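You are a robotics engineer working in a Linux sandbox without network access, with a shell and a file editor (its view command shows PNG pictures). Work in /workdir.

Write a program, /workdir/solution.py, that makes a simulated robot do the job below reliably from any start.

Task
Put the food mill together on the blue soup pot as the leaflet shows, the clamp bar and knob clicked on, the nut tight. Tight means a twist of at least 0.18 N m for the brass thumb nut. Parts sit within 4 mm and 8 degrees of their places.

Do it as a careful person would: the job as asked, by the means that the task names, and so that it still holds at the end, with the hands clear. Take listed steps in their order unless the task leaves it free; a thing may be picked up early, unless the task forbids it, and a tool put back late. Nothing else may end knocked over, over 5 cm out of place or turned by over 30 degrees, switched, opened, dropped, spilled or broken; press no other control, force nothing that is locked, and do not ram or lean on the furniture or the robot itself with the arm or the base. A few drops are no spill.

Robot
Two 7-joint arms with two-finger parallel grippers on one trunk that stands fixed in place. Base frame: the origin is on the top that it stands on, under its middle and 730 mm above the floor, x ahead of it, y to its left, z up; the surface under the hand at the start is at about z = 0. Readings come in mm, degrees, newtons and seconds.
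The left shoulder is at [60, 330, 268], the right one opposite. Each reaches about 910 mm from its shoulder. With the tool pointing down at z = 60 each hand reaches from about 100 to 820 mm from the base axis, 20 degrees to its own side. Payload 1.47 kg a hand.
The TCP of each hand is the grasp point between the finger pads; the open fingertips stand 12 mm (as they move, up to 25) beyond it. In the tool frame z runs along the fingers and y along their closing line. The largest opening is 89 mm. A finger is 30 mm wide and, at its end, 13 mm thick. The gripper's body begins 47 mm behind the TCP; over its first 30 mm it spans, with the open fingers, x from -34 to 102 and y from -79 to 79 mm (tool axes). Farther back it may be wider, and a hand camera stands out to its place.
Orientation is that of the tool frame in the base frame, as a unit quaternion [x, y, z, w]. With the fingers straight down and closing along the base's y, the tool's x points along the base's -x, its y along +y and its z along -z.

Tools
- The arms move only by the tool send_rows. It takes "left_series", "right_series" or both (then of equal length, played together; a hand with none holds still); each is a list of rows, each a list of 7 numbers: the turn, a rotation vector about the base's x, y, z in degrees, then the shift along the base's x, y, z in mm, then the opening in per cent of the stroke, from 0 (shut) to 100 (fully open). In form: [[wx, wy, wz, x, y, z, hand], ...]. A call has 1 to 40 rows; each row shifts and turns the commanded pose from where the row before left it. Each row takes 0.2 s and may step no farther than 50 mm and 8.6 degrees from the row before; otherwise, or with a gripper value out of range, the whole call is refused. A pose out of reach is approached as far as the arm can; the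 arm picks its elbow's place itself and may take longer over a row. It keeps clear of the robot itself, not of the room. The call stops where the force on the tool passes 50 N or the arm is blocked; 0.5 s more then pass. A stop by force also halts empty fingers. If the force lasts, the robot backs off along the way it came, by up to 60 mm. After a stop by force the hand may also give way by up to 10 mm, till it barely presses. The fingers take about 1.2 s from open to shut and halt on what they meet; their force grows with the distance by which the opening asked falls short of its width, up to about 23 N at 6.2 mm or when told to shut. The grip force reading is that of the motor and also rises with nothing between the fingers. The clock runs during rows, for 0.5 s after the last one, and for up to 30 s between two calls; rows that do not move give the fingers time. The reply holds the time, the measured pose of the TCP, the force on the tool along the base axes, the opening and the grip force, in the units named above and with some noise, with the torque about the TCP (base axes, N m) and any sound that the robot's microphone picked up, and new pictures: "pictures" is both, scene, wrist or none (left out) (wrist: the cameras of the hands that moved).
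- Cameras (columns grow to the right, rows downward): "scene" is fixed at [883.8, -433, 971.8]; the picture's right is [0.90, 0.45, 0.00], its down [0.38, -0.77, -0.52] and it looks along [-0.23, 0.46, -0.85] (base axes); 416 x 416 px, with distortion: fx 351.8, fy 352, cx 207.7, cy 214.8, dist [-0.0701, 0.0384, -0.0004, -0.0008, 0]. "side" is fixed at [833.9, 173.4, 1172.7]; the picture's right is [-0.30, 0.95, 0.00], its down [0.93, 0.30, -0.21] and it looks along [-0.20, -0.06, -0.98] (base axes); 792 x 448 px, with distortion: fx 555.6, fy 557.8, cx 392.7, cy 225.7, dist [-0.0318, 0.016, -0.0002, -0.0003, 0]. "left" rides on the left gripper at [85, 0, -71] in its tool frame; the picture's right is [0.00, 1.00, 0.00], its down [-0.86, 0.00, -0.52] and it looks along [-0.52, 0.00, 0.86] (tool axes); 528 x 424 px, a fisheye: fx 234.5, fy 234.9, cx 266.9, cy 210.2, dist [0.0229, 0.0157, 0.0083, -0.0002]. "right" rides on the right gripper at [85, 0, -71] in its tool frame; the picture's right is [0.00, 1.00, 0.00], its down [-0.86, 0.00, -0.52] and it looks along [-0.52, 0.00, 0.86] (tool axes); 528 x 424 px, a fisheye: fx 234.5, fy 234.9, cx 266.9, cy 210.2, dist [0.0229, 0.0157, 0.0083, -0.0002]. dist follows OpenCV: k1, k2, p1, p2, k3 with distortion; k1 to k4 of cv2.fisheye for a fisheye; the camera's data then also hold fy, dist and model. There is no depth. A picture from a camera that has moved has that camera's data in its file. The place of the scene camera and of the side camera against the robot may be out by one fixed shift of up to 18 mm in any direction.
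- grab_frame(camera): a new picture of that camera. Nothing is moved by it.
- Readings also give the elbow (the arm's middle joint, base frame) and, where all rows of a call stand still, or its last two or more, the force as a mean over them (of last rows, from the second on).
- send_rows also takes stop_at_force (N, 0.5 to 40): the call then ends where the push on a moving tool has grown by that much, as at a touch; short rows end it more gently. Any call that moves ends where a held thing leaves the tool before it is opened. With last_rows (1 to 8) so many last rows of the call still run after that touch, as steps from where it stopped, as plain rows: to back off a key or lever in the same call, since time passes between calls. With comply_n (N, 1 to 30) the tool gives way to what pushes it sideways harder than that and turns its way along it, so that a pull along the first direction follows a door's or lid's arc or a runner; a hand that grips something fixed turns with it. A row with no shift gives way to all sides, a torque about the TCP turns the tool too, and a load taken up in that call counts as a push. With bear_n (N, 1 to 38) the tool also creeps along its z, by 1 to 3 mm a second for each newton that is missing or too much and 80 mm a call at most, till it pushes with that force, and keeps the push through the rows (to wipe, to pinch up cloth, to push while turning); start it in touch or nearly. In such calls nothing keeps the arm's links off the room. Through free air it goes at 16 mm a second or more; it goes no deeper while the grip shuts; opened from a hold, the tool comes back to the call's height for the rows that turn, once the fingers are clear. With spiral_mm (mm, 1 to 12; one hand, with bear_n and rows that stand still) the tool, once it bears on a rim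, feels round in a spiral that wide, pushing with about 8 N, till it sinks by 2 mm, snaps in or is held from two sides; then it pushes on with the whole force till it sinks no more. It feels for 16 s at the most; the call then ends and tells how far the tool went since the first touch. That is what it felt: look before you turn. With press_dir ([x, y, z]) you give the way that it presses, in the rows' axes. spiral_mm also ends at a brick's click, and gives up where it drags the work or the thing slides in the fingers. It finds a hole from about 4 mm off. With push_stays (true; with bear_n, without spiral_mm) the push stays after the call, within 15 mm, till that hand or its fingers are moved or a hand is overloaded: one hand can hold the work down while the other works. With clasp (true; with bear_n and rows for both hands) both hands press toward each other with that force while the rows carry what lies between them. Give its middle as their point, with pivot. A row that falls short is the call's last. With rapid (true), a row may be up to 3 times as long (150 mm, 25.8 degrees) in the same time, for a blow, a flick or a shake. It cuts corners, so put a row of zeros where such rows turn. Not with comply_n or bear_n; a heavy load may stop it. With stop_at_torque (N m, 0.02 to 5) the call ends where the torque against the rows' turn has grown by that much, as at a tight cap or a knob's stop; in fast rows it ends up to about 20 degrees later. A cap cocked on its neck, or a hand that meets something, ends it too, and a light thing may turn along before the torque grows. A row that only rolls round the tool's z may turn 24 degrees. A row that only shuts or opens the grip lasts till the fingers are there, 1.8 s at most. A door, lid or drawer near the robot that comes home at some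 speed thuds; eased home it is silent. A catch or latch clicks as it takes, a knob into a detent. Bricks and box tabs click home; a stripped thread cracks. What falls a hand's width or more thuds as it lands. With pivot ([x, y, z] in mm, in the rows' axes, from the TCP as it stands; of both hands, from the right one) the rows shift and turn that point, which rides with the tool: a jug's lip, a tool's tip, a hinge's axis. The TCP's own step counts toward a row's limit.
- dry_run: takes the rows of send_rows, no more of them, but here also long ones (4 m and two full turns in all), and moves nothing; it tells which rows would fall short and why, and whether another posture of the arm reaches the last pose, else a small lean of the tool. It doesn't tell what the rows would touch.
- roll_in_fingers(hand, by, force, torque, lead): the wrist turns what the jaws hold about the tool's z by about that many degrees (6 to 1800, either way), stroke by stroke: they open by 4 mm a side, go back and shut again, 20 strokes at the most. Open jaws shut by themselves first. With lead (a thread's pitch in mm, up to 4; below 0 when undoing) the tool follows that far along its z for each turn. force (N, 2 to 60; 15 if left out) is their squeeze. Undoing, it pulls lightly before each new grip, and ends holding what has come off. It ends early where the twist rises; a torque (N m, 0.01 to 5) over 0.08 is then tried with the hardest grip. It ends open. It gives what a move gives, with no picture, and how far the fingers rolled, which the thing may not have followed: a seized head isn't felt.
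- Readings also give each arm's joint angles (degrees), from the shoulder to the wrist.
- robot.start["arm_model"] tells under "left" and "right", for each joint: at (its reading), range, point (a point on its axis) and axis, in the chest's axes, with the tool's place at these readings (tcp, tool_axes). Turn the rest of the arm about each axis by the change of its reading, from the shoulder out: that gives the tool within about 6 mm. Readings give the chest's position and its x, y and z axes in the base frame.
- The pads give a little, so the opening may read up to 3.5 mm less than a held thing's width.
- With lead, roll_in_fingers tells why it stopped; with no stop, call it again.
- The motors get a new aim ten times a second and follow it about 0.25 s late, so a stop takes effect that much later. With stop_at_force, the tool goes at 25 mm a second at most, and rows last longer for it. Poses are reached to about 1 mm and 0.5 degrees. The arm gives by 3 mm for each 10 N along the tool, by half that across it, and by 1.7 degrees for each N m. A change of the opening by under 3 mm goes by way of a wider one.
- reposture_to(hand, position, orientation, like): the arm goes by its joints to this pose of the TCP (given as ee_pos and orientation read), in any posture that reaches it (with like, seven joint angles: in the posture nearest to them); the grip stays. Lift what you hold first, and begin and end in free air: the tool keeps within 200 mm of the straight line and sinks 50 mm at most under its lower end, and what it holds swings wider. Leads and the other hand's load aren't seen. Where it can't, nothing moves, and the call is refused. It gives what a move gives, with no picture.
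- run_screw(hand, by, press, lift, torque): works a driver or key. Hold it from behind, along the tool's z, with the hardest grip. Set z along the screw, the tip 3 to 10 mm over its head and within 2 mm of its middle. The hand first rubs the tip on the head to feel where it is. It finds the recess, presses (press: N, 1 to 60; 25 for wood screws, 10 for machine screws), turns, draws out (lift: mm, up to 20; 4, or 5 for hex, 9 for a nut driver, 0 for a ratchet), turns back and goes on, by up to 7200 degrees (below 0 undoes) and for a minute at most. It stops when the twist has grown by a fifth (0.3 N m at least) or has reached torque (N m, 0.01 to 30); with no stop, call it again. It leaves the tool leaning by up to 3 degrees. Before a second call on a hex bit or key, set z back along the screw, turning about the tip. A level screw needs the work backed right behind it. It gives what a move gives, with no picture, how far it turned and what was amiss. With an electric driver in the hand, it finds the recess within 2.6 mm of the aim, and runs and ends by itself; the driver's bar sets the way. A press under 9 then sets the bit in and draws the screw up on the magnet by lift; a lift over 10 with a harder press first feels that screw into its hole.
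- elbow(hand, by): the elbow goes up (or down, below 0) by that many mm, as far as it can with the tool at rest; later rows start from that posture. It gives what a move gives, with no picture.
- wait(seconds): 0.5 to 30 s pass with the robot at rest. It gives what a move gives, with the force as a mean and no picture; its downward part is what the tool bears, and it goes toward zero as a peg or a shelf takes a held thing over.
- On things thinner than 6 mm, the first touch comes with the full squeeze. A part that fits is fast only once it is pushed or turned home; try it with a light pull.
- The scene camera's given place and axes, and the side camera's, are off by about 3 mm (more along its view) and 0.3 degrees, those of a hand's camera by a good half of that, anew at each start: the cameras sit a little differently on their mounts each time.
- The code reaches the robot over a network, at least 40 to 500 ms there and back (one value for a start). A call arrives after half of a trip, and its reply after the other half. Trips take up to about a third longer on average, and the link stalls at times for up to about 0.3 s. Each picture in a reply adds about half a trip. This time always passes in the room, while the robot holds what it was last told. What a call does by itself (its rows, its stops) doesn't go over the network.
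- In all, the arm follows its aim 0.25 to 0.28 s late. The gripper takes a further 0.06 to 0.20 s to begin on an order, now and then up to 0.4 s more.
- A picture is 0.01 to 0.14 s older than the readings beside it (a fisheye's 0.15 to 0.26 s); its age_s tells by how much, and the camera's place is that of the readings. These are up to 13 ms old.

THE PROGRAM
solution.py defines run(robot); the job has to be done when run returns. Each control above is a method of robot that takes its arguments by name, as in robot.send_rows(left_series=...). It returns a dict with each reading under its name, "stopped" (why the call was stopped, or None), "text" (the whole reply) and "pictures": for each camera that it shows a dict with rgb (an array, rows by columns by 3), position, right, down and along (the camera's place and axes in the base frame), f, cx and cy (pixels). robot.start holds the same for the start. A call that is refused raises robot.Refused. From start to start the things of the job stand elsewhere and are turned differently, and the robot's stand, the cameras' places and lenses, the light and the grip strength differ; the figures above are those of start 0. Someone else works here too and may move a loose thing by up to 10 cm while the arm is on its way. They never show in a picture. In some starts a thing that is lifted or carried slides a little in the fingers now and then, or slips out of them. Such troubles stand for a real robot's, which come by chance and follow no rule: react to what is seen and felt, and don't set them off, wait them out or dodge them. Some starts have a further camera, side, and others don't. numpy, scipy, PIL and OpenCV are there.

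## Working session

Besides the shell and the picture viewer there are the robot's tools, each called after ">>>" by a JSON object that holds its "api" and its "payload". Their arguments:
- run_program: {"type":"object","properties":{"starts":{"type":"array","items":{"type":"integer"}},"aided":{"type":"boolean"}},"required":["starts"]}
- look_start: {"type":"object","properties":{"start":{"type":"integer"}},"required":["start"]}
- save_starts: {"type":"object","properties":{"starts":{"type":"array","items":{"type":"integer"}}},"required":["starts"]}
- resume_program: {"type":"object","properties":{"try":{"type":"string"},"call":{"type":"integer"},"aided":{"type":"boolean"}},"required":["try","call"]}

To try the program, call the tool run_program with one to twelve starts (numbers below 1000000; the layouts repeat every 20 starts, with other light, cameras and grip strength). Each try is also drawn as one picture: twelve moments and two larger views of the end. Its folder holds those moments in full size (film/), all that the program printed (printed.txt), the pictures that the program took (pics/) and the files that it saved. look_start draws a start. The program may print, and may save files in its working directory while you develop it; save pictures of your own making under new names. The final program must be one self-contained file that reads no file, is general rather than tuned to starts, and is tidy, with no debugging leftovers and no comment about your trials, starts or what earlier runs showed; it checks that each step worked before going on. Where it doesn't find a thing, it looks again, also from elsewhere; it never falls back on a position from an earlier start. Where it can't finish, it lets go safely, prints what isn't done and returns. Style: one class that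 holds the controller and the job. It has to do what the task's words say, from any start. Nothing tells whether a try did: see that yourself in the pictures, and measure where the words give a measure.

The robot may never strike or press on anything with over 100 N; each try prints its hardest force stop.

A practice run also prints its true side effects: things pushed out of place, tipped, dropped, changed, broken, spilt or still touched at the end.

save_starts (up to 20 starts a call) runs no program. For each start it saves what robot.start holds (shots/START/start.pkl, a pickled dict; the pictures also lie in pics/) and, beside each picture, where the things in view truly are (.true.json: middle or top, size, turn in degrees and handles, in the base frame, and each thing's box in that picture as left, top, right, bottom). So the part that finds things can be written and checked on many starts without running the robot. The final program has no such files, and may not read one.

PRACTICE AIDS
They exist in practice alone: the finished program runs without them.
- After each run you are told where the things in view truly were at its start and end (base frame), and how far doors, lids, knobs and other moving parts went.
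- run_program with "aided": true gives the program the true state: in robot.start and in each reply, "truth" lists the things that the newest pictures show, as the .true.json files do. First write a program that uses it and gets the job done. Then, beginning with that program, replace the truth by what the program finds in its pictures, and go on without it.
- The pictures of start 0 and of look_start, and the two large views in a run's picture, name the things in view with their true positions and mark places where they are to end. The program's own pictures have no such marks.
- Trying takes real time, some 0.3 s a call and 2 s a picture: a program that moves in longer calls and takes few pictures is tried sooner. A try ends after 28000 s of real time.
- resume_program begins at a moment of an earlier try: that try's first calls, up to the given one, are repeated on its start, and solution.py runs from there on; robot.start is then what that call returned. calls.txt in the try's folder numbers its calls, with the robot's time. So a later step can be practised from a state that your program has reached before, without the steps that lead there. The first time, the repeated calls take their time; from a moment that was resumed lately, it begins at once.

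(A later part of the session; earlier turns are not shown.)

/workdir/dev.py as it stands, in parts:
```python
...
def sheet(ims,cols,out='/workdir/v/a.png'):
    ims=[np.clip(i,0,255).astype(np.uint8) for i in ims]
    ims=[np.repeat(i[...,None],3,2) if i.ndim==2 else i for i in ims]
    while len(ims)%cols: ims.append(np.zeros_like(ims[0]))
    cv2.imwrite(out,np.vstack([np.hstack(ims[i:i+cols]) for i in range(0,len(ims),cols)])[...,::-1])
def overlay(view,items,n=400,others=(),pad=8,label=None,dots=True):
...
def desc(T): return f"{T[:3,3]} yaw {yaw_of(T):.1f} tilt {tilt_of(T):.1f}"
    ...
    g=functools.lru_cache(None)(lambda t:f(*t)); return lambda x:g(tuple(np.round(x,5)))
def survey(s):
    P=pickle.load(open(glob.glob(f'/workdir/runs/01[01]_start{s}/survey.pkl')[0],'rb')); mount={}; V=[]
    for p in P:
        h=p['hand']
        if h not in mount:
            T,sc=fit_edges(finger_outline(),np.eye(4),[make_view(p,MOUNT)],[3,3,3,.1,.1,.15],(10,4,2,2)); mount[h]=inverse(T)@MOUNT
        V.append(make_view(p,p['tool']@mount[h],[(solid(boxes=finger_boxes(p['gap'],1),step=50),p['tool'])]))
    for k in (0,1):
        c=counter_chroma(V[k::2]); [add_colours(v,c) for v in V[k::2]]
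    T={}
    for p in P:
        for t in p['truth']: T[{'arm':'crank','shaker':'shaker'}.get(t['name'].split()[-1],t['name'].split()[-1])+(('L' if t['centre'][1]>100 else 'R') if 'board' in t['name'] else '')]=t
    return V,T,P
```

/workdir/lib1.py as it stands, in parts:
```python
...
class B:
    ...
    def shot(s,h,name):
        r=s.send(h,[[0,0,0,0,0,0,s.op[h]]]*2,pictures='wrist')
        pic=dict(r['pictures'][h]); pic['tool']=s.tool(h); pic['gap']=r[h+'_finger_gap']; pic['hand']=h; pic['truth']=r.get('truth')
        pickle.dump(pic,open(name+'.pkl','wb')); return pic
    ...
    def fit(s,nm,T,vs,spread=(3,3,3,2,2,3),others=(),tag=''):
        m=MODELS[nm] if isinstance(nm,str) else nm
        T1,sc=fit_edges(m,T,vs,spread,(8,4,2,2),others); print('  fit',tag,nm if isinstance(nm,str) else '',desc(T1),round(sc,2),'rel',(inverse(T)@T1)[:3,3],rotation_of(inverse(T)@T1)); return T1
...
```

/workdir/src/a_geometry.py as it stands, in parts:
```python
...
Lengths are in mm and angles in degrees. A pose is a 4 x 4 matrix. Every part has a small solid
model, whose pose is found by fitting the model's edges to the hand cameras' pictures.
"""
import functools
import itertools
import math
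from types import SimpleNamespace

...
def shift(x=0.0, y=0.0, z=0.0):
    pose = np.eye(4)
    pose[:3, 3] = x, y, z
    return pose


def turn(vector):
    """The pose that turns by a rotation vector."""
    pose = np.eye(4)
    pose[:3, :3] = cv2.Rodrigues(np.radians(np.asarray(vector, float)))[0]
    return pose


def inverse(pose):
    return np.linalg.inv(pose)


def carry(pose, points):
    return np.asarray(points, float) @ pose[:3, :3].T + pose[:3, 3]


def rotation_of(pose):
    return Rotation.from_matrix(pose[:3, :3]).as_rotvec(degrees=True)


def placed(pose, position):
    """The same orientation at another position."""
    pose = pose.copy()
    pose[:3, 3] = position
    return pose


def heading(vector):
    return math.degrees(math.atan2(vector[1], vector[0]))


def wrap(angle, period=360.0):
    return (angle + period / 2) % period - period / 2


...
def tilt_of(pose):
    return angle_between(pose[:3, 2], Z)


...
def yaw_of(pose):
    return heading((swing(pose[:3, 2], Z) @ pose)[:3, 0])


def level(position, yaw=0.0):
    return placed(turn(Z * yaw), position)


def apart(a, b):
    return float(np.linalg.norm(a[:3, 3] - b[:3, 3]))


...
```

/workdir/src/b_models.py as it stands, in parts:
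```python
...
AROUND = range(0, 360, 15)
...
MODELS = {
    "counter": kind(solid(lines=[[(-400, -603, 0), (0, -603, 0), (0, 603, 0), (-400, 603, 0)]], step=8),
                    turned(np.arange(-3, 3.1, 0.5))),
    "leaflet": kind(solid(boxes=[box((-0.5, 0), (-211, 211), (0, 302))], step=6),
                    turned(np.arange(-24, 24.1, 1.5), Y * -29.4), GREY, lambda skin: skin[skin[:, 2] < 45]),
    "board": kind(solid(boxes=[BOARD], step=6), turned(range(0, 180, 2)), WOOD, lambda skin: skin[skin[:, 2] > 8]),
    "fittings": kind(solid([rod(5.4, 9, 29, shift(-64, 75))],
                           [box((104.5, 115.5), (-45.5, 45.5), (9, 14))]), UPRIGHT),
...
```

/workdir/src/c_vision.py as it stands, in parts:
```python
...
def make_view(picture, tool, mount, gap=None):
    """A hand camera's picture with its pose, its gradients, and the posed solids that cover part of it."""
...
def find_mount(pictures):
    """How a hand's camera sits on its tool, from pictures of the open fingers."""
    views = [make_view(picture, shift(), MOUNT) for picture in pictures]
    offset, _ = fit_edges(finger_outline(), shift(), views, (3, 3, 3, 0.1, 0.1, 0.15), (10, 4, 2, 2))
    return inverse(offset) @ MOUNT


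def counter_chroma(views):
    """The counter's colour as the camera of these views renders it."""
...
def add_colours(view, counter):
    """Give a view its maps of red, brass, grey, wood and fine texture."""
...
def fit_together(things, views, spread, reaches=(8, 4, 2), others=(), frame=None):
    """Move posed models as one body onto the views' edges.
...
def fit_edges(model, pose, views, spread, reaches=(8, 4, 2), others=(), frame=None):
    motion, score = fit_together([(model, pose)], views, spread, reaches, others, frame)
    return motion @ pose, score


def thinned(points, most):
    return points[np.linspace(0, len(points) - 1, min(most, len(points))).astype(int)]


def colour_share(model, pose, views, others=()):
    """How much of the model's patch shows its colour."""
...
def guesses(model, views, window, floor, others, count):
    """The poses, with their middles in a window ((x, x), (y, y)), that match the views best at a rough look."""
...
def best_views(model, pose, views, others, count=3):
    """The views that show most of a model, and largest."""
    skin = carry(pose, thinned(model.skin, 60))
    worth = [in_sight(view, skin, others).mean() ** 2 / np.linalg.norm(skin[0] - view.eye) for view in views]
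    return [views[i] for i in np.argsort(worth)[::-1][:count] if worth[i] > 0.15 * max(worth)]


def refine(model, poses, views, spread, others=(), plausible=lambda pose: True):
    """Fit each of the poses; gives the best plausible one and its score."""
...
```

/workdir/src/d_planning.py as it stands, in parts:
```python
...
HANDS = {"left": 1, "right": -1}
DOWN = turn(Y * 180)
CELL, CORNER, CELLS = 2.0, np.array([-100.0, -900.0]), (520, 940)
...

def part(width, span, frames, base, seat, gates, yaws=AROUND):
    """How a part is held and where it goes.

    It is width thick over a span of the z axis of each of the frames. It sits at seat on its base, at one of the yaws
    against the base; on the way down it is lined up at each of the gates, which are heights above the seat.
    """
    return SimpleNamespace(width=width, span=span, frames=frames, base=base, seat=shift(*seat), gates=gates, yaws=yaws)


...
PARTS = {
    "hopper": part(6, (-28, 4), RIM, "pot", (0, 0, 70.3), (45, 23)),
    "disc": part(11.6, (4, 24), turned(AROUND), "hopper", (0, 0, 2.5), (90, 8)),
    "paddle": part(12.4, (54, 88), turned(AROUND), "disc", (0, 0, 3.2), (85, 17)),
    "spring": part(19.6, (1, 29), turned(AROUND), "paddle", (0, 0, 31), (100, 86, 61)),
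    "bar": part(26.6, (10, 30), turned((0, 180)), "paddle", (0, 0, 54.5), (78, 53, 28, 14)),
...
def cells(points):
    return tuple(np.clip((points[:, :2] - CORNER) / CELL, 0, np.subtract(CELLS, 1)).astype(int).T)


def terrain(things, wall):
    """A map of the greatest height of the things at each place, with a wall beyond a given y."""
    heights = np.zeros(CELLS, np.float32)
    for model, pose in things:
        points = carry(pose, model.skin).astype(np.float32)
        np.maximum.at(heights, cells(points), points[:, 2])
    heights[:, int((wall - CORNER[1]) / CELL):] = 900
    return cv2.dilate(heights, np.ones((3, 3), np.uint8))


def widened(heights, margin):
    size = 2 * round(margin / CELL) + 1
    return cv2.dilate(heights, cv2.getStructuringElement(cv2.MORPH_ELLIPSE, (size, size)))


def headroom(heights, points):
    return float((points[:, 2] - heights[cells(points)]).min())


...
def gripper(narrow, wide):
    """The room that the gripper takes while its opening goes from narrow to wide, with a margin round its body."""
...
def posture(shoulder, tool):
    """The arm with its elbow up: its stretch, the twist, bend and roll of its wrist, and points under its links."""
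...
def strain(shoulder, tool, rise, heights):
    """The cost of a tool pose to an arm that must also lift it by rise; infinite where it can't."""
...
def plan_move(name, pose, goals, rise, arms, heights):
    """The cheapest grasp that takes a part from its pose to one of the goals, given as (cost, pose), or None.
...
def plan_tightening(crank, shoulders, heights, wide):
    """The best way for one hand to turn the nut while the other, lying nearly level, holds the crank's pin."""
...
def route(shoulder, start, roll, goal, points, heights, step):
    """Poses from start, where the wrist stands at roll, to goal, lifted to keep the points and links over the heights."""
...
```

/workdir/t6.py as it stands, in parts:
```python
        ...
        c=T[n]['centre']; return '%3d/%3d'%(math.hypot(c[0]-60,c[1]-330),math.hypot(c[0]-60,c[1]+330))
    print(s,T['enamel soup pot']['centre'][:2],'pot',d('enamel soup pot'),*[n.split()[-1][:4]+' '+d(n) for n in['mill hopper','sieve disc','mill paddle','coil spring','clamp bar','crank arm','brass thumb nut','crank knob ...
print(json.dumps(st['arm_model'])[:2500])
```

```bash
cd /workdir; cat > src/e_job.py <<'E'


# ------------------------------------------------------------------------------------------ job

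FLAT, FREE = (8, 8, 0.01, 0.01, 0.01, 3), (6, 6, 6, 12, 12, 12)
GLIMPSED, SEEN = 0.25, 0.35
SURVEY = (((570, 130), (470, -400)), ((470, 290), (570, -230)), ((570, 450), (470, -60)))
TWIST = 0.27


class FoodMillJob:
    """Drives the two arms and builds the mill. A step that can't be done raises RuntimeError."""

    def __init__(self, robot):
        self.robot, self.reading = robot, robot.start
        chest = np.array(robot.start["chest position"])
        self.shoulders = {hand: chest + robot.start["arm_model"][hand]["point"][0] for hand in HANDS}
        self.opening = dict.fromkeys(HANDS, 100.0)
        self.mounts, self.chromas = {}, {}
        self.counter, self.fixtures = None, []
        self.poses = {}
        self.built = []
        self.ruled_out = []
        self.load = None
        self.sounds = []

    # ---- the arms

    def tool(self, hand):
        pose = shift(*self.reading[f"{hand}_ee_pos"])
        pose[:3, :3] = Rotation.from_quat(self.reading[f"{hand}_orientation"]).as_matrix()
        return pose

    def gap(self, hand):
        return self.reading[f"{hand}_finger_gap"]

    def note(self, reply):
        """Keep a reply's readings and sounds; tells whether the call ran to its end."""
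        self.reading = reply
        self.sounds += re.findall(r"heard: (.*)", reply["text"])
        return not reply["stopped"]

    def rows(self, hand, poses, step):
        rows, last = [], self.tool(hand)
        for pose in poses:
            change = np.r_[rotation_of(pose @ inverse(last)), (pose - last)[:3, 3]]
            count = math.ceil(max(np.linalg.norm(change[:3]) / min(8.4, step / 3), np.linalg.norm(change[3:]) / step, 1))
            rows += [[*map(float, change / count), self.opening[hand]]] * count
            last = pose
        return rows

    def send(self, series, **options):
        """Play each hand's rows; a hand with fewer rows rests at their end."""
        count = max(1, *map(len, series.values()))
        full = {f"{hand}_series": rows + [[0] * 6 + [self.opening[hand]]] * (count - len(rows))
                for hand, rows in series.items()}
        return all(self.note(self.robot.send_rows(**{key: rows[i:i + 40] for key, rows in full.items()}, **options))
                   for i in range(0, count, 40))

    def move(self, hand, pose, step=20, **options):
        return self.send({hand: self.rows(hand, [pose], step)}, **options)

    def settle(self, hand, pose, within=0.3):
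        """Go to a pose and correct what the readings show to be left."""
        for _ in range(4):
            if apart(self.tool(hand), pose) < within and np.linalg.norm(rotation_of(self.tool(hand) @ inverse(pose))) < 0.5:
                break
            self.move(hand, pose, 8)

    def set_gap(self, hand, gap):
        self.opening[hand] = float(min(100, gap / 0.89))
        self.send({hand: []})

    def outline(self, hand):
        """Points of the gripper and its load in the tool's frame."""
        gap = 2 * round(max(self.gap(hand), self.opening[hand] * 0.89) / 2)
        points = [gripper(gap, gap).skin]
        if self.load and self.load.hand == hand:
            points.append(carry(inverse(self.load.grip), thinned(MODELS[self.load.name].skin, 600)))
        return np.vstack(points)

    def travel(self, hand, goal, raised=False):
        """Go to a pose over everything in the way; with raised, end as far above it as that takes."""
        points, step = self.outline(hand), 20 if self.load else 32
        heights = widened(self.heights(), 16) + 14
        if raised:
            goal = shift(z=-min(headroom(heights, carry(goal, points)), 0)) @ goal
        for _ in range(2):
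            roll = HANDS[hand] * self.reading[f"{hand}_joint angles"][6]
            poses = route(self.shoulders[hand], self.tool(hand), roll, goal, points, heights, step)
            if self.send({hand: self.rows(hand, poses, 1.4 * step)}) or self.load and not self.holds():
                return
            self.move(hand, shift(z=40) @ self.tool(hand))
        raise RuntimeError(f"the {hand} arm's way is blocked")

    def park(self, hand):
        """Take a hand to its own side, with the arm in its plain posture."""
        side = HANDS[hand]
        home = level((400, self.counter[1, 3] + 420 * side, 350), 90 * side) @ DOWN
        if apart(self.tool(hand), home) > 20:
            self.opening[hand] = 100.0
            self.travel(hand, home)
        if abs(self.reading[f"{hand}_joint angles"][2]) > 40:
            like = [-side * heading(home[:3, 3] - self.shoulders[hand]), -20, 0, 120, 0, 80,
                    side * posture(self.shoulders[hand], home).roll]
            with contextlib.suppress(self.robot.Refused):
                self.note(self.robot.reposture_to(hand=hand, position=home[:3, 3].tolist(), like=like,
                                                  orientation=Rotation.from_matrix(home[:3, :3]).as_quat().tolist()))

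    def make_room(self, hand):
        """Park the other hand, and this one too if its arm has wound itself up."""
        for other in HANDS:
            if other != hand or abs(self.reading[f"{hand}_joint angles"][2]) > 70:
                self.park(other)

    # ---- the cameras

    def shots(self, hands):
        self.send({hand: [] for hand in hands}, pictures="wrist")
        return [(hand, self.reading["pictures"][hand], self.tool(hand), self.gap(hand)) for hand in hands]

    def view_of(self, hand, picture, tool, gap):
        return add_colours(make_view(picture, tool, self.mounts[hand], gap), self.chromas[hand])

    def look(self, hand):
        return self.view_of(*self.shots([hand])[0])

    def calibrate(self, shots):
        for hand in HANDS:
            own = [shot[1:] for shot in shots if shot[0] == hand]
            self.mounts[hand] = find_mount([picture for picture, _, _ in own])
            self.chromas[hand] = counter_chroma([make_view(picture, tool, self.mounts[hand], gap)
                                                 for picture, tool, gap in own])

    def survey(self, nearer=0):
        """Views of the whole counter from both hands, from places that are nearer to the robot by so much."""
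        if self.counter is not None:
            for hand in HANDS:
                self.park(hand)
        self.opening = dict.fromkeys(HANDS, 100.0)
        shots = self.shots(HANDS)
        for places in SURVEY:
            self.send({hand: self.rows(hand, [level((x - nearer, y, 290 + nearer / 3), 90 * side) @ DOWN], 48)
                       for (hand, side), (x, y) in zip(HANDS.items(), places)})
            shots += self.shots(HANDS)
        if not self.mounts:
            self.calibrate(shots)
        return [self.view_of(*shot) for shot in shots]

    def beside(self, hand, tool, offset):
        """The tool pose moved along its closing line, to the side that suits the arm."""
        heights = self.heights()
        return min((tool @ shift(y=offset * side) for side in (1, -1)),
                   key=lambda pose: min(strain(self.shoulders[hand], pose, 0, heights), 50)
                   + apart(pose, self.tool(hand)) / 300 - min(headroom(heights, carry(pose, self.outline(hand))), 20) / 10)

    # ---- what is where

    def things(self, *without):
        held = self.load.name if self.load else None
        return [(MODELS[name], pose) for name, pose in self.poses.items() if name != held and name not in without]

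    def heights(self, *without):
        return terrain(self.fixtures + self.things(*without), self.counter[1, 3] + 585)

    def on_counter(self, point, margin):
        x, y, _ = carry(inverse(self.counter), point)
        return x < -margin and abs(y) < 603 - margin

    def map_counter(self, views):
        """Find the counter, the leaflet and the boards; tells whether all were there."""
        def match(name, window, floor=0):
            model = MODELS[name]
            return refine(model, guesses(model, views, window, floor, self.fixtures[:1], 5), views, FLAT, self.fixtures[:1])

        self.fixtures = []
        counter, score = match("counter", ((420, 640), (-300, 300)))
        if score < GLIMPSED:
            return False
        front, middle = counter[:2, 3]
        for name, window, floor in (("leaflet", ((60, 380), (-400, 450)), 2.3), ("board", ((200, front), (middle, middle + 600)), 0),
                                    ("board", ((200, front), (middle - 600, middle)), 0)):
            pose, score = match(name, window, floor)
            if score < GLIMPSED:
                return False
            self.fixtures.append((MODELS[name], pose))
        ways = [board @ turn(Z * yaw) for _, board in self.fixtures[1:] for yaw in (0, 180)]
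        self.fixtures.append((MODELS["fittings"], refine(MODELS["fittings"], ways, views, (1, 1, 0.1, 0.01, 0.01, 0.1))[0]))
        self.counter = counter
        return True

    def search(self, name, views, around=None):
        """Look for a thing in views, near a point or all over the counter; gives its pose and score."""
        model, others = MODELS[name], self.fixtures[:1] + self.things(name)
        front, middle = self.counter[:2, 3]
        window = ((150, front + 20), (middle - 603, middle + 603)) if around is None else [(at - 135, at + 135) for at in around[:2]]
        taken = [carry(pose, MODELS[other].middle) for other, pose in self.poses.items()
                 if other != name and other not in self.built] + [at for other, at in self.ruled_out if other == name]

        def plausible(pose):
            at = carry(pose, model.middle)
            on_mill = bool(self.built) and np.linalg.norm((at - self.poses["pot"][:3, 3])[:2]) < 85
            return (self.on_counter(at, 5) and -5 < carry(pose, model.skin)[:, 2].min() < (190 if on_mill else 22)
                    and all(np.linalg.norm((at - other)[:2]) > 20 for other in taken))

        poses = guesses(model, views, window, 4, others, 8) + ([self.poses[name]] if name in self.poses else [])
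        return refine(model, poses, views, FREE, others, plausible)

    def take_stock(self, views):
        for name in ("pot", "hopper", "disc", "paddle", "bar", "knob", "nut", "crank", "spring"):
            if name not in self.built:
                pose, score = self.search(name, views)
                if score > GLIMPSED:
                    self.poses[name] = level((*pose[:2, 3], 0)) if name == "pot" else pose

    def find(self, name):
        """Look over the counter, again and from elsewhere, until a thing is found."""
        for nearer in (0, 120, -90):
            if name not in self.poses:
                self.take_stock(self.survey(nearer))
        if name not in self.poses:
            raise RuntimeError(f"the {name} is nowhere to be seen")

    def track(self, views, base):
        """Bring the poses of the mill as built so far up to date, and most closely that of its part base."""
        large = [name for name in self.built if name in ("pot", "hopper", "bar")]
        motion, score = fit_together([(MODELS[name], self.poses[name]) for name in large], views,
                                     (4, 4, 0.3, 0.05, 0.05, 1.5), (10, 5, 3, 2))
        if score < GLIMPSED:
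            name, known = large[:2][-1], self.poses[large[:2][-1]]
            window = [(at - 135, at + 135) for at in carry(known, MODELS[name].middle)[:2]]
            pose, score = refine(MODELS[name], guesses(MODELS[name], views, window, known[2, 3], (), 5), views, FLAT)
            if score < GLIMPSED:
                return False
            motion = pose @ inverse(known)
        for name in self.built:
            self.poses[name] = motion @ self.poses[name]
        pose, score = fit_edges(MODELS[base], self.poses[base], views, (1.5, 1.5, 0.5, 1, 1, 2), (4, 3, 2, 2), self.things(base))
        if score > SEEN and base != "pot":
            self.poses[base] = pose
        return True

    def seat(self, name, yaw):
        """Where a part belongs on the mill, turned to a yaw."""
        pose = self.poses[PARTS[name].base] @ PARTS[name].seat
        return pose @ turn(Z * (yaw - yaw_of(pose)))

    def yaws(self, name):
        """The yaws that the leaflet allows a part."""
        if name == "bar":
            return [yaw_of(self.poses["hopper"]) + half for half in (0, 180)]
        if name == "paddle":
            return [yaw_of(self.poses["hopper"]) - 90]
        return [yaw_of(self.poses["paddle"])] if name == "crank" else AROUND

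    def goals(self, name):
        """The poses in which a part may be let go on the mill, each with a cost."""
        seats = [self.seat(name, yaw) for yaw in self.yaws(name)]
        if name == "spring":
            return [(drop / 8, seat @ shift(z=drop)) for drop in (12, 26, 40) for seat in seats]
        if name != "hopper":
            return [(0, seat) for seat in seats]
        heights = terrain(self.fixtures, self.counter[1, 3] + 585)
        wide, goals = widened(heights, 30), []
        for seat in seats:
            crank = seat @ shift(z=93.7) @ turn(Z * -90)
            if headroom(wide, carry(seat, MODELS[name].skin)) > 10:
                goals.append((2 * plan_tightening(crank, self.shoulders, heights, wide).cost, seat))
        return goals

    def resting_places(self, name):
        """Free, flat places that both hands reach, where a part may be stood upright for a new grasp."""
        heights, model = self.heights(name), MODELS[name]
        square = np.ones((2 * int((np.linalg.norm(model.skin[:, :2], axis=1).max() + 25) / CELL) + 1,) * 2, np.uint8)
        high, low = cv2.dilate(heights, square), cv2.erode(heights, square)
        grid = np.stack(np.meshgrid(np.arange(360, 680, 20.0), np.arange(-400, 500, 20.0), 0), axis=-1).reshape(-1, 3)
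        grid[:, 2] = high[cells(grid)]
        free = [at for at in grid[(grid[:, 2] < 10) & (grid[:, 2] - low[cells(grid)] < 1)] if self.on_counter(at, 70)]
        places = []
        for at in sorted(free, key=lambda at: max(np.linalg.norm((at - shoulder)[:2]) for shoulder in self.shoulders.values())):
            if len(places) < 5 and all(np.linalg.norm(at - other) > 70 for other in places):
                places.append(at)
        return [(rank / 2, level(at, yaw)) for rank, at in enumerate(places) for yaw in AROUND[::2]]

    # ---- handling a part

    def plan(self, name, hands=HANDS):
        """A grasp that takes a part to its place on the mill, or else to where it can be grasped better."""
        arms = {hand: (self.shoulders[hand], self.tool(hand)) for hand in hands}
        heights = self.heights(name)
        for final, goals, rise in ((True, self.goals, PARTS[name].gates[0]), (False, self.resting_places, 40)):
            plan = plan_move(name, self.poses[name], goals(name), rise, arms, heights)
            if plan:
                plan.name, plan.final = name, final
                return plan
        return None

    def approach(self, name):
        """Look at a part closely from two places over it; gives the grasp for it as it truly lies, or None."""
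        plan = self.plan(name)
        for _ in range(3):
            if not plan:
                raise RuntimeError(f"there is no way to grasp the {name}")
            hand, grasp, views = plan.hand, self.poses[name] @ plan.grip, []
            self.make_room(hand)
            self.opening[hand] = 100.0
            for pose in (self.beside(hand, grasp @ shift(z=-90), 70), grasp @ shift(z=-55)):
                self.travel(hand, pose, raised=True)
                views.append(self.look(hand))
            expected = carry(self.poses[name], MODELS[name].middle)
            pose, score = self.search(name, views, expected)
            if score < SEEN:
                self.ruled_out.append((name, expected))
                del self.poses[name]
                return None
            self.poses[name] = pose
            plan = self.plan(name, [hand]) or self.plan(name)
            if plan and plan.hand == hand and np.linalg.norm(carry(pose, MODELS[name].middle) - expected) < 25:
                return plan
        return None

    def holds(self):
        return abs(self.gap(self.load.hand) - PARTS[self.load.name].width) < 4

    def measure_grip(self, view):
        """Find how the load lies in the fingers; tells whether it is there and fit to be placed."""
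        load, model = self.load, MODELS[self.load.name]
        expected = view.tool @ inverse(load.grip)
        closing = view.tool[:3, 1]
        frame = level(carry(view.tool, (0, 0, 12)), heading(closing) - 90)
        starts = [shift(z=-slide) @ frame @ turn(Y * pitch) @ inverse(frame) @ expected
                  for slide, pitch in ((0, 0), (5, 0), (0, 8), (0, -8))]
        fits = [fit_edges(model, start, [view], (0.8, 0.4, 2.5, 1.5, 3, 3), (6, 4, 2, 2), frame=frame) for start in starts]
        pose, score = max(fits, key=lambda fit: fit[1] + 0.04 * (fit is fits[0]))
        if score < GLIMPSED or not self.holds():
            return False
        load.grip = inverse(pose) @ view.tool
        return True

    def pick_up(self, plan):
        hand, grasp = plan.hand, self.poses[plan.name] @ plan.grip
        self.opening[hand] = plan.gap / 0.89
        if np.linalg.norm(rotation_of(self.tool(hand) @ inverse(grasp))) > 12 or apart(self.tool(hand), grasp) > 80:
            self.travel(hand, grasp @ shift(z=-55), raised=True)
        self.move(hand, grasp @ shift(z=-42))
        self.set_gap(hand, plan.gap)
        self.settle(hand, grasp @ shift(z=-42), 0.8)
        self.move(hand, grasp @ shift(z=-3), 5, stop_at_force=4)
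        if apart(self.tool(hand), grasp) < 8:
            self.settle(hand, grasp, 0.5)
            self.set_gap(hand, 0)
            self.load = plan
            plan.grip = inverse(self.poses[plan.name]) @ self.tool(hand)
            if self.holds():
                self.move(hand, shift(z=25) @ self.tool(hand), 10)
                if self.measure_grip(self.look(hand)):
                    return True
                self.move(hand, grasp, 3, stop_at_force=3)
        self.let_go(hand, plan.gap)
        return False

    def let_go(self, hand, gap):
        """Open the fingers and draw them back."""
        self.set_gap(hand, gap)
        self.load = None
        self.move(hand, self.tool(hand) @ shift(z=-50), 12)
        self.opening[hand] = 100.0

    def held_pose(self):
        return self.tool(self.load.hand) @ inverse(self.load.grip)

    def lower(self, stations, radius):
        """Lower the load through the stations till it touches; where it catches, try again a little to each side."""
        hand, grip = self.load.hand, self.load.grip
        nudges = [(0, 0, 0)] * 2 + [carry(turn(Z * angle), X * radius) for angle in (0, 180, 60, 240, 120, 300)]
        for above, below in itertools.pairwise(stations):
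            last, free = below is stations[-1], above is stations[0]
            for nudge in nudges:
                self.settle(hand, shift(*nudge) @ above @ grip, 2 if free else 0.3)
                self.move(hand, shift(*nudge) @ below @ shift(z=-4 * last) @ grip, 5 if free else 2.5, stop_at_force=3)
                if not self.holds():
                    return False
                if self.held_pose()[2, 3] - below[2, 3] < 2.5:
                    break
            else:
                return False
        return True

    def click(self, heard):
        """Press the load down, harder each time, until it has clicked since so many sounds were heard."""
        hand = self.load.hand
        for force in (8, 15, 25, None):
            if any(re.search("snap|click", sound) for sound in self.sounds[heard:]):
                return True
            if force:
                self.move(hand, shift(z=-15) @ self.tool(hand), 1.5, stop_at_force=force)
        return False

    def aim(self):
        """Carry the load over its place and look at both; gives the stations on the way down, or None."""
        load, spec = self.load, PARTS[self.load.name]
        drop = (inverse(self.seat(load.name, 0)) @ load.goal)[2, 3] if load.name == "spring" else 0
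        for _ in range(3):
            seat, views = self.seat(load.name, yaw_of(load.goal)), []
            hover = seat @ shift(z=spec.gates[0]) @ load.grip
            for pose in (self.beside(load.hand, hover, min(70, MODELS[load.name].radius + 15)), hover):
                self.travel(load.hand, pose)
                if not self.holds():
                    return None
                views.append(self.look(load.hand))
            if not self.measure_grip(views[-1]):
                return None
            for view in views:
                view.covers.append((MODELS[load.name], view.tool @ inverse(load.grip)))
            if self.track(views, spec.base) and apart(seat, self.seat(load.name, 0)) < 12:
                break
        else:
            raise RuntimeError(f"the place for the {load.name} can't be made out")
        seat = self.seat(load.name, min(self.yaws(load.name), key=lambda yaw: abs(wrap(yaw - yaw_of(load.goal)))))
        stations = [seat @ shift(z=height) for height in spec.gates]
        if load.name == "bar":
            seat = level(carry(self.poses["hopper"], Z * 60.2), yaw_of(seat))
            stations.append(seat @ shift(z=spec.gates[-1]))
        return stations + [seat @ shift(z=drop)]

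    def fit_on(self):
        """Put the load on the mill; tells whether it went home."""
        hand, heard = self.load.hand, len(self.sounds)
        for radius in (1.0, 2.0, 1.4):
            stations = self.aim()
            if not stations:
                return False
            if self.lower(stations, radius) and (self.load.name not in ("bar", "knob") or self.click(heard)):
                return True
            if not self.holds():
                return False
            self.move(hand, placed(self.tool(hand), (stations[0] @ self.load.grip)[:3, 3]), 6)
        return False

    def set_down(self, goal):
        """Stand the load on the counter."""
        hand, name = self.load.hand, self.load.name
        self.travel(hand, goal @ shift(z=30) @ self.load.grip)
        if self.holds():
            self.measure_grip(self.look(hand))
            self.move(hand, goal @ shift(z=-6) @ self.load.grip, 2.5, stop_at_force=3)
            self.poses[name] = self.held_pose()
        self.let_go(hand, PARTS[name].width + 12)

    def sits_right(self, name, hand):
        """Look at a part that was just put on from two places, and tell whether it is in its place."""
        views = []
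        for pose in (self.tool(hand), self.beside(hand, self.tool(hand), 60)):
            self.travel(hand, pose, raised=True)
            views.append(self.look(hand))
        self.track(views, PARTS[name].base)
        yaw = min(self.yaws(name), key=lambda yaw: abs(wrap(yaw - yaw_of(self.poses[name]))))
        seat = self.seat(name, yaw)
        fits = [fit_edges(MODELS[name], start, views, (2, 2, 2, 3, 3, 3), (6, 4, 2, 2), self.things(name))
                for start in (seat, self.poses[name])]
        self.poses[name], score = max(fits, key=lambda fit: fit[1])
        error = inverse(seat) @ self.poses[name]
        return (score > GLIMPSED and np.linalg.norm(error[:3, 3]) < 3.3 and tilt_of(error) < 6
                and (self.yaws(name) is AROUND or abs(yaw_of(error)) < 6))

    def put_on(self, name):
        for _ in range(7):
            self.find(name)
            plan = self.approach(name)
            if not plan or not self.pick_up(plan):
                continue
            if not plan.final:
                self.set_down(plan.goal)
            elif self.fit_on():
                self.poses[name] = self.held_pose()
                self.let_go(plan.hand, PARTS[name].width + 12)
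                if self.sits_right(name, plan.hand):
                    self.built.append(name)
                    return
            elif self.holds():
                self.set_down(self.resting_places(name)[0][1])
            else:
                self.let_go(plan.hand, PARTS[name].width + 12)
                del self.poses[name]
        raise RuntimeError(f"the {name} won't go in its place")

    # ---- the nut

    def tighten(self):
        """Turn the nut tight with one hand while the other keeps the crank and its shaft from turning along."""
        heights = self.heights()
        plan = plan_tightening(self.poses["crank"], self.shoulders, heights, widened(terrain(self.fixtures, math.inf), 30))
        if plan.cost == math.inf:
            raise RuntimeError("the crank can't be held")
        self.make_room(plan.holder)
        self.opening[plan.holder] = 30 / 0.89
        self.travel(plan.holder, plan.hold @ shift(z=-60))
        self.move(plan.holder, plan.hold, 5, stop_at_force=4)
        self.settle(plan.holder, plan.hold, 0.5)
        self.set_gap(plan.holder, 0)
        if abs(self.gap(plan.holder) - 7.5) > 3:
            raise RuntimeError("the crank's pin isn't in the fingers")
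        hand = plan.turner
        for _ in range(5):
            self.opening[hand] = 100.0
            self.travel(hand, placed(plan.twist, carry(self.poses["nut"], Z * 75)))
            pose, score = fit_edges(MODELS["nut"], self.poses["nut"], [self.look(hand)], (1, 1, 4, 1, 1, 0.01))
            self.poses["nut"] = pose
            grasp = placed(plan.twist, carry(pose, Z * 28))
            self.set_gap(hand, 42)
            self.move(hand, grasp, 5, stop_at_force=4)
            self.settle(hand, grasp, 0.5)
            self.note(self.robot.roll_in_fingers(hand=hand, by=720, force=15, torque=TWIST, lead=1.0))
            self.move(hand, shift(z=45) @ self.tool(hand))
            if self.reading["stopped"]:
                break
        self.let_go(plan.holder, 30)

    # ---- the whole job

    def run(self):
        for nearer in (0, 120, -90):
            views = self.survey(nearer)
            if self.map_counter(views):
                break
        else:
            raise RuntimeError("the counter can't be made out")
        self.take_stock(views)
        self.find("pot")
        self.built.append("pot")
        for name in PARTS:
            self.put_on(name)
            if name == "nut":
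                self.tighten()
        for hand in HANDS:
            self.park(hand)


def run(robot):
    FoodMillJob(robot).run()
E
python3 - <<'E'
def sub(f,a,b):
    s=open(f).read(); assert s.count(a)==1,(f,a,s.count(a)); open(f,'w').write(s.replace(a,b))
sub('/workdir/src/a_geometry.py',"import functools\nimport itertools\nimport math\n","import contextlib\nimport functools\nimport itertools\nimport math\nimport re\n")
sub('/workdir/src/d_planning.py',"heights[:, int((wall - CORNER[1]) / CELL):] = 900","heights[:, CORNER[1] + CELL * np.arange(CELLS[1]) > wall] = 900")
sub('/workdir/src/d_planning.py',"def part(width, span, frames, base, seat, gates, yaws=AROUND):","def part(width, span, frames, base, seat, gates):")
sub('/workdir/src/d_planning.py',", gates=gates, yaws=yaws)",", gates=gates)")
sub('/workdir/src/d_planning.py',"""It sits at seat on its base, at one of the yaws
    against the base; on the way down it is lined up at each of the gates, which are heights above the seat.""","""It sits at seat on its base;
    on the way down it is lined up at each of the gates, which are heights above the seat.""")
s=open('/workdir/dev.py').read()
i=s.index('def survey(s):')
s=s[:i]+'''class Fake:
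    Refused=KeyError
    def __init__(s,n): s.start=pickle.load(open(f'/workdir/shots/{n%20}/start.pkl','rb'))
def survey(s):
    P=pickle.load(open(glob.glob(f'/workdir/runs/01[01]_start{s}/survey.pkl')[0],'rb'))
    if s in(2,18): P=P[:6]
    J=FoodMillJob(Fake(s)); shots=[(p['hand'],p,p['tool'],p['gap']) for p in P]; J.calibrate(shots); V=[J.view_of(*x) for x in shots]
    T={}
    for p in P:
        for t in p['truth']: T[{'arm':'crank'}.get(t['name'].split()[-1],t['name'].split()[-1])+(('L' if t['centre'][1]>100 else 'R') if 'board' in t['name'] else '')]=t
    return J,V,T
'''
open('/workdir/dev.py','w').write(s)
E
cat > t10.py <<'E'
from dev import *
import os
for s in map(int,sys.argv[1:]):
    J,V,T=survey(s); t0=time.time(); ok=J.map_counter(V); out=[f'{s} {ok}']
    out.append(f"leaf {carry(J.fixtures[0][1]@turn(Y*29.4),[-95.5,0,0])[:2]-T['leaflet']['centre'][:2]}")
    for k,(m,B) in zip('LR',J.fixtures[1:3]): out.append(f"{B[:2,3]-T['board'+k]['centre'][:2]}")
    for n in ('pot','hopper','disc','paddle','bar','knob','nut','crank','spring'):
        m=MODELS[n]; p,sc=J.search(n,V); t=T[n]
        if p is None: out.append(n+' NONE'); continue
        e=carry(p,m.middle)-t['centre']; J.poses[n]=level((*p[:2,3],0)) if n=='pot' else p
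        ey=wrap(heading(p[:3,0])-t['yaw'],180 if n=='bar' else 360) if n in('hopper','paddle','bar','crank') else 0
        bad=np.linalg.norm(e)>7 or abs(tilt_of(p)-t['tilt'])>12 or abs(ey)>8
        out.append(f"{n} {sc:.2f}"+(f" BAD {e} tilt {tilt_of(p):.0f}/{t['tilt']} yaw {ey:.0f}" if bad else ''))
    print(' '.join(out),round(time.time()-t0),flush=True)
    os.makedirs('worlds',exist_ok=True); pickle.dump((J.counter,J.fixtures,J.poses),open(f'worlds/{s}.pkl','wb'))
E
export OMP_NUM_THREADS=1; python3 t10.py 0 1 2 3 4 5 6 7 8 9 > /tmp/a.txt 2>&1 & python3 t10.py 10 11 12 13 14 15 16 17 18 19 > /tmp/b.txt 2>&1; wait; cat /tmp/a.txt /tmp/b.txt
```

```text
0 True leaf [-0.43 -0.2 ] [ 0.2  -1.26] [0.16 0.25] pot 0.72 hopper 0.55 disc 0.84 paddle 0.62 bar 0.68 knob 0.76 nut 0.79 crank 0.51 spring 0.55 13
1 True leaf [1.24 0.02] [ 0.15 -0.46] [-0.31  0.34] pot 0.64 hopper 0.43 disc 0.82 paddle 0.65 bar 0.75 knob 0.50 nut 0.49 crank 0.57 spring 0.46 13
2 True leaf [ 0.76 -0.21] [-0.64 -1.35] [0.19 0.7 ] pot 0.56 hopper 0.54 disc 0.75 paddle 0.61 bar 0.26 BAD [-2.82 14.46 -7.7 ] tilt 79/3 yaw -3 knob 0.45 BAD [-62.38 434.11  -4.64] tilt 91/0 yaw 0 nut 0.47 crank 0.47 spring 0.41 12
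3 True leaf [0.41 0.33] [ 0.99 -0.  ] [ 0.46 -0.18] pot 0.66 hopper 0.62 disc 0.76 paddle NONE bar 0.68 knob 0.51 nut 0.57 crank 0.52 spring 0.48 BAD [ -9.65 179.54   1.89] tilt 102/0 yaw 0 12
4 True leaf [ 0.59 -0.21] [-0.21 -0.42] [-0.29 -0.16] pot 0.60 hopper 0.48 disc 0.76 paddle 0.65 bar 0.61 knob 0.49 nut 0.38 BAD [-0.66 -2.84  1.44] tilt 14/0 yaw 0 crank 0.52 spring 0.40 12
5 True leaf [ 0.34 -0.64] [ 0.74 -0.59] [0.15 0.92] pot 0.65 hopper 0.66 disc 0.77 paddle 0.59 bar 0.65 knob 0.43 nut 0.51 crank 0.54 spring 0.57 12
6 True leaf [0.44 1.08] [ 0.06 -0.38] [-0.58  2.04] pot 0.62 hopper 0.45 disc 0.80 paddle 0.59 bar 0.73 knob 0.52 BAD [ 1.82 -1.91 -2.67] tilt 97/83 yaw 0 nut 0.72 crank 0.48 spring 0.47 12
7 True leaf [-0.18  0.01] [ 0.25 -0.49] [0.01 0.92] pot 0.64 hopper 0.62 disc 0.82 paddle 0.58 bar 0.56 knob 0.50 nut 0.64 crank 0.50 spring 0.51 12
8 True leaf [0.97 0.03] [0.2  0.03] [0.78 0.42] pot 0.68 hopper 0.55 disc 0.83 paddle 0.68 bar 0.64 knob 0.48 nut 0.72 crank 0.53 spring 0.54 12
9 True leaf [ 1.16 -0.69] [ 0.43 -0.84] [0.9  1.48] pot 0.74 hopper 0.70 disc 0.70 paddle 0.55 bar 0.69 knob 0.53 nut 0.65 crank 0.44 spring 0.55 12
10 True leaf [0.58 0.09] [ 0.6  -0.81] [-0.42 -0.24] pot 0.67 hopper 0.62 disc 0.75 paddle 0.57 bar 0.69 knob 0.60 nut 0.63 crank 0.54 spring 0.53 13
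11 True leaf [0.39 0.26] [ 0.17 -0.78] [-0.85  0.11] pot 0.67 hopper 0.57 disc 0.78 paddle 0.63 bar 0.79 knob 0.60 nut 0.60 crank 0.58 spring 0.53 12
12 True leaf [ 0.59 -0.31] [ 0.52 -0.56] [ 0.71 -0.71] pot 0.66 hopper 0.66 disc 0.80 paddle 0.63 bar 0.67 knob 0.66 nut 0.62 crank 0.49 spring 0.51 12
13 True leaf [1.17 0.08] [0.33 0.01] [-0.64  0.41] pot 0.64 hopper 0.48 disc 0.77 paddle 0.49 BAD [ 0.27  0.18 -0.25] tilt 16/16 yaw 14 bar 0.73 knob 0.46 nut 0.58 crank 0.56 spring 0.47 12
14 True leaf [ 0.61 -0.1 ] [-0.17 -1.1 ] [-0.15  0.35] pot 0.72 hopper 0.64 disc 0.65 paddle 0.59 bar 0.75 knob 0.72 nut 0.77 crank 0.26 BAD [-304.81 -172.33   -2.04] tilt 85/0 yaw -171 spring 0.58 12
15 True leaf [ 0.84 -0.67] [ 0.91 -0.34] [-0.92 -0.32] pot 0.73 hopper 0.57 disc 0.74 paddle 0.61 bar 0.72 knob 0.50 nut 0.66 crank 0.50 spring 0.55 12
16 True leaf [ 0.81 -0.14] [ 1.15 -1.14] [-0.68 -1.13] pot 0.51 hopper 0.49 disc 0.76 paddle 0.17 BAD [  238.93 -1029.06   -20.25] tilt 117/14 yaw 102 bar 0.59 knob 0.39 nut 0.60 crank 0.45 spring 0.50 12
17 True leaf [1.75 1.14] [ 0.48 -0.97] [0.49 1.55] pot 0.61 hopper 0.56 disc 0.73 paddle 0.64 bar 0.70 knob 0.46 nut 0.65 crank 0.53 spring 0.58 12
18 True leaf [1.47 0.56] [-1.3  -0.34] [0.29 0.46] pot 0.52 hopper 0.67 disc 0.71 paddle 0.57 bar 0.74 knob 0.53 nut 0.54 crank 0.54 spring 0.61 11
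19 True leaf [ 0.82 -0.07] [ 0.83 -0.38] [0.54 0.39] pot 0.65 hopper 0.57 disc 0.78 paddle 0.61 bar 0.72 knob 0.41 nut 0.72 BAD [ 1.37 -0.7  -1.34] tilt 17/0 yaw 0 crank 0.50 spring 0.48 12
```

```bash
cd /workdir; export OMP_NUM_THREADS=1; cat > t14.py <<'E'
from dev import *
ims=[]
for s,n in((3,'paddle'),(3,'spring'),(14,'crank'),(16,'paddle')):
    J,V,T=survey(s); J.counter,J.fixtures,J.poses=pickle.load(open(f'worlds/{s}.pkl','rb')); J.poses.pop(n,None)
    t=T[n]; m=MODELS[n]; print(s,n,t,J.counter[:2,3],J.chromas)
    oth=J.fixtures[:1]+J.things()
    front,middle=J.counter[:2,3]
    G=guesses(m,V,((150, front + 20), (middle - 603, middle + 603)),4,oth,8); print([int(np.linalg.norm(carry(g,m.middle)-t['centre'])) for g in G])
    G=guesses(m,V,[(a-15,a+15) for a in t['centre'][:2]],4,oth,8); p,sc=refine(m,G,V,FREE,oth); u=best_views(m,p,V,oth)
    print(desc(p),sc,colour_share(m,p,u,oth),carry(p,m.middle)-t['centre'],carry(p,m.skin)[:,2].min())
    ims.append(overlay(u[0],[(m,p)],n=250,dots=False)); v=SimpleNamespace(**vars(u[0])); v.rgb=np.dstack([v.colours[...,2],v.colours[...,4],v.colours[...,3]])*255; ims.append(overlay(v,[(m,p)],n=250,dots=False))
sheet(ims,4)
E
python3 t14.py
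```

```text
3 paddle {'name': 'mill paddle', 'centre': [351.0, 466.0, 59.0], 'size': [108.0, 108.0, 113.0], 'yaw': -133.0, 'tilt': 21, 'foot_top_z': [-20.0, 139.0], 'handles': [[351.0, 469.0, 67.0]]} [689.19  12.65] {'left': array([0.06, 0.1 ], dtype=float32), 'right': array([0.05, 0.1 ], dtype=float32)}
[1066, 1069, 1063, 1070, 1075, 1072, 1067, 1065]
[351.22 447.69   4.66] yaw -131.8 tilt 20.1 0.48927068348375635 0.3161427974700928 [ 0.55  1.39 -0.48] 0.03306745049699611
3 spring {'name': 'coil spring', 'centre': [596.0, 23.0, 15.0], 'size': [20.0, 19.0, 30.0], 'yaw': -171.0, 'tilt': 0, 'foot_top_z': [0.0, 30.0]} [689.19  12.65] {'left': array([0.06, 0.1 ], dtype=float32), 'right': array([0.05, 0.1 ], dtype=float32)}
[3, 3, 2, 5, 2, 184, 493, 181]
[594.89  21.7   -2.5 ] yaw -0.0 tilt 1.3 0.44847645102413247 0.9364114999771118 [-1.17 -0.96 -2.51] -1.7151473165334459
14 crank {'name': 'crank arm', 'centre': [703.0, 277.0, 15.0], 'size': [83.0, 22.0, 30.0], 'yaw': -110.0, 'tilt': 0, 'foot_top_z': [0.0, 30.0]} [738.44  64.95] {'left': array([0.1 , 0.17], dtype=float32), 'right': array([0.1 , 0.16], dtype=float32)}
[325, 332, 321, 338, 325, 347, 348, 351]
[713.66 304.95  -2.99] yaw -109.1 tilt 0.6 0.519261790760851 0.6560391783714294 [ 0.67 -0.81 -3.44] -3.6930163719356104
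16 paddle {'name': 'mill paddle', 'centre': [336.0, 496.0, 58.0], 'size': [108.0, 108.0, 113.0], 'yaw': 0.0, 'tilt': 14, 'foot_top_z': [-11.0, 127.0], 'handles': [[334.0, 496.0, 66.0]]} [739.11  60.81] {'left': array([0.08, 0.12], dtype=float32), 'right': array([0.05, 0.15], dtype=float32)}
[1060, 1058, 1076, 1055, 1057, 1060, 1067, 1053]
[350.18 498.85  -0.56] yaw -0.2 tilt 13.3 0.5127170814484445 0.36487701535224915 [ 1.09  0.91 -2.76] -0.6086107704884162
```

View /workdir/v/a.png

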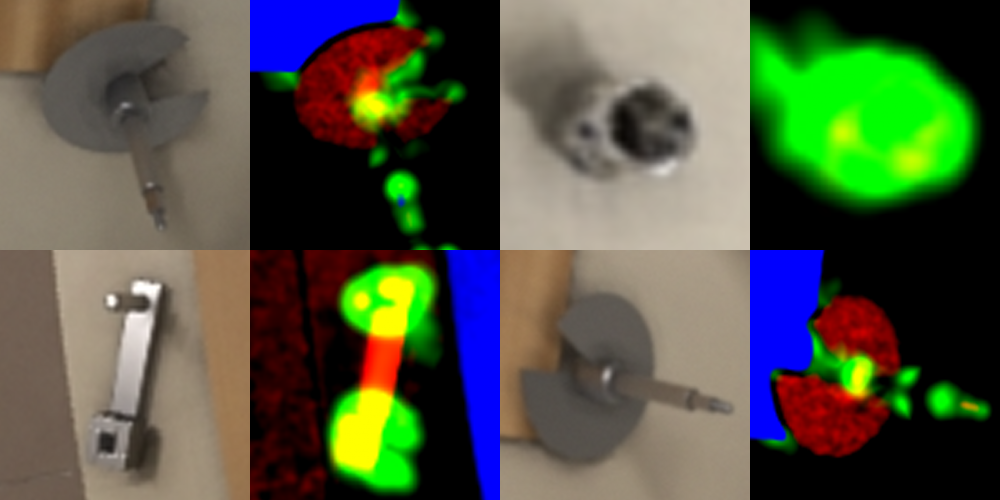

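```bash
cd /workdir; export OMP_NUM_THREADS=1; cat > t14.py <<'E'
from dev import *
ims=[]
for s,n in((3,'paddle'),(3,'spring'),(14,'crank'),(16,'paddle')):
    J,V,T=survey(s); J.counter,J.fixtures,J.poses=pickle.load(open(f'worlds/{s}.pkl','rb')); p0=J.poses.pop(n,None)
    t=T[n]; m=MODELS[n]; oth=J.fixtures[:1]+J.things()
    front,middle=J.counter[:2,3]
    p=guesses(m,V,((150, front + 20), (middle - 603, middle + 603)),4,oth,8)[0] if p0 is None else p0
    u=best_views(m,p,V,oth); print(desc(p),len(u))
    ims.append(overlay(u[0],[(m,p)],n=250,pad=30)); v=SimpleNamespace(**vars(u[0])); v.rgb=np.dstack([v.colours[...,2],v.colours[...,4],v.colours[...,3]])*255; ims.append(overlay(v,[(m,p)],n=250,pad=30,dots=False))
sheet(ims,4)
E
python3 t14.py
```

```text
[ 498.   -641.89   58.1 ] yaw -90.0 tilt 116.0 3
[588.54 188.04  20.06] yaw 97.4 tilt 102.2 3
[407.12  72.53   7.86] yaw 72.9 tilt 84.5 3
[ 572.66 -584.16   63.69] yaw -99.2 tilt 116.9 3
```

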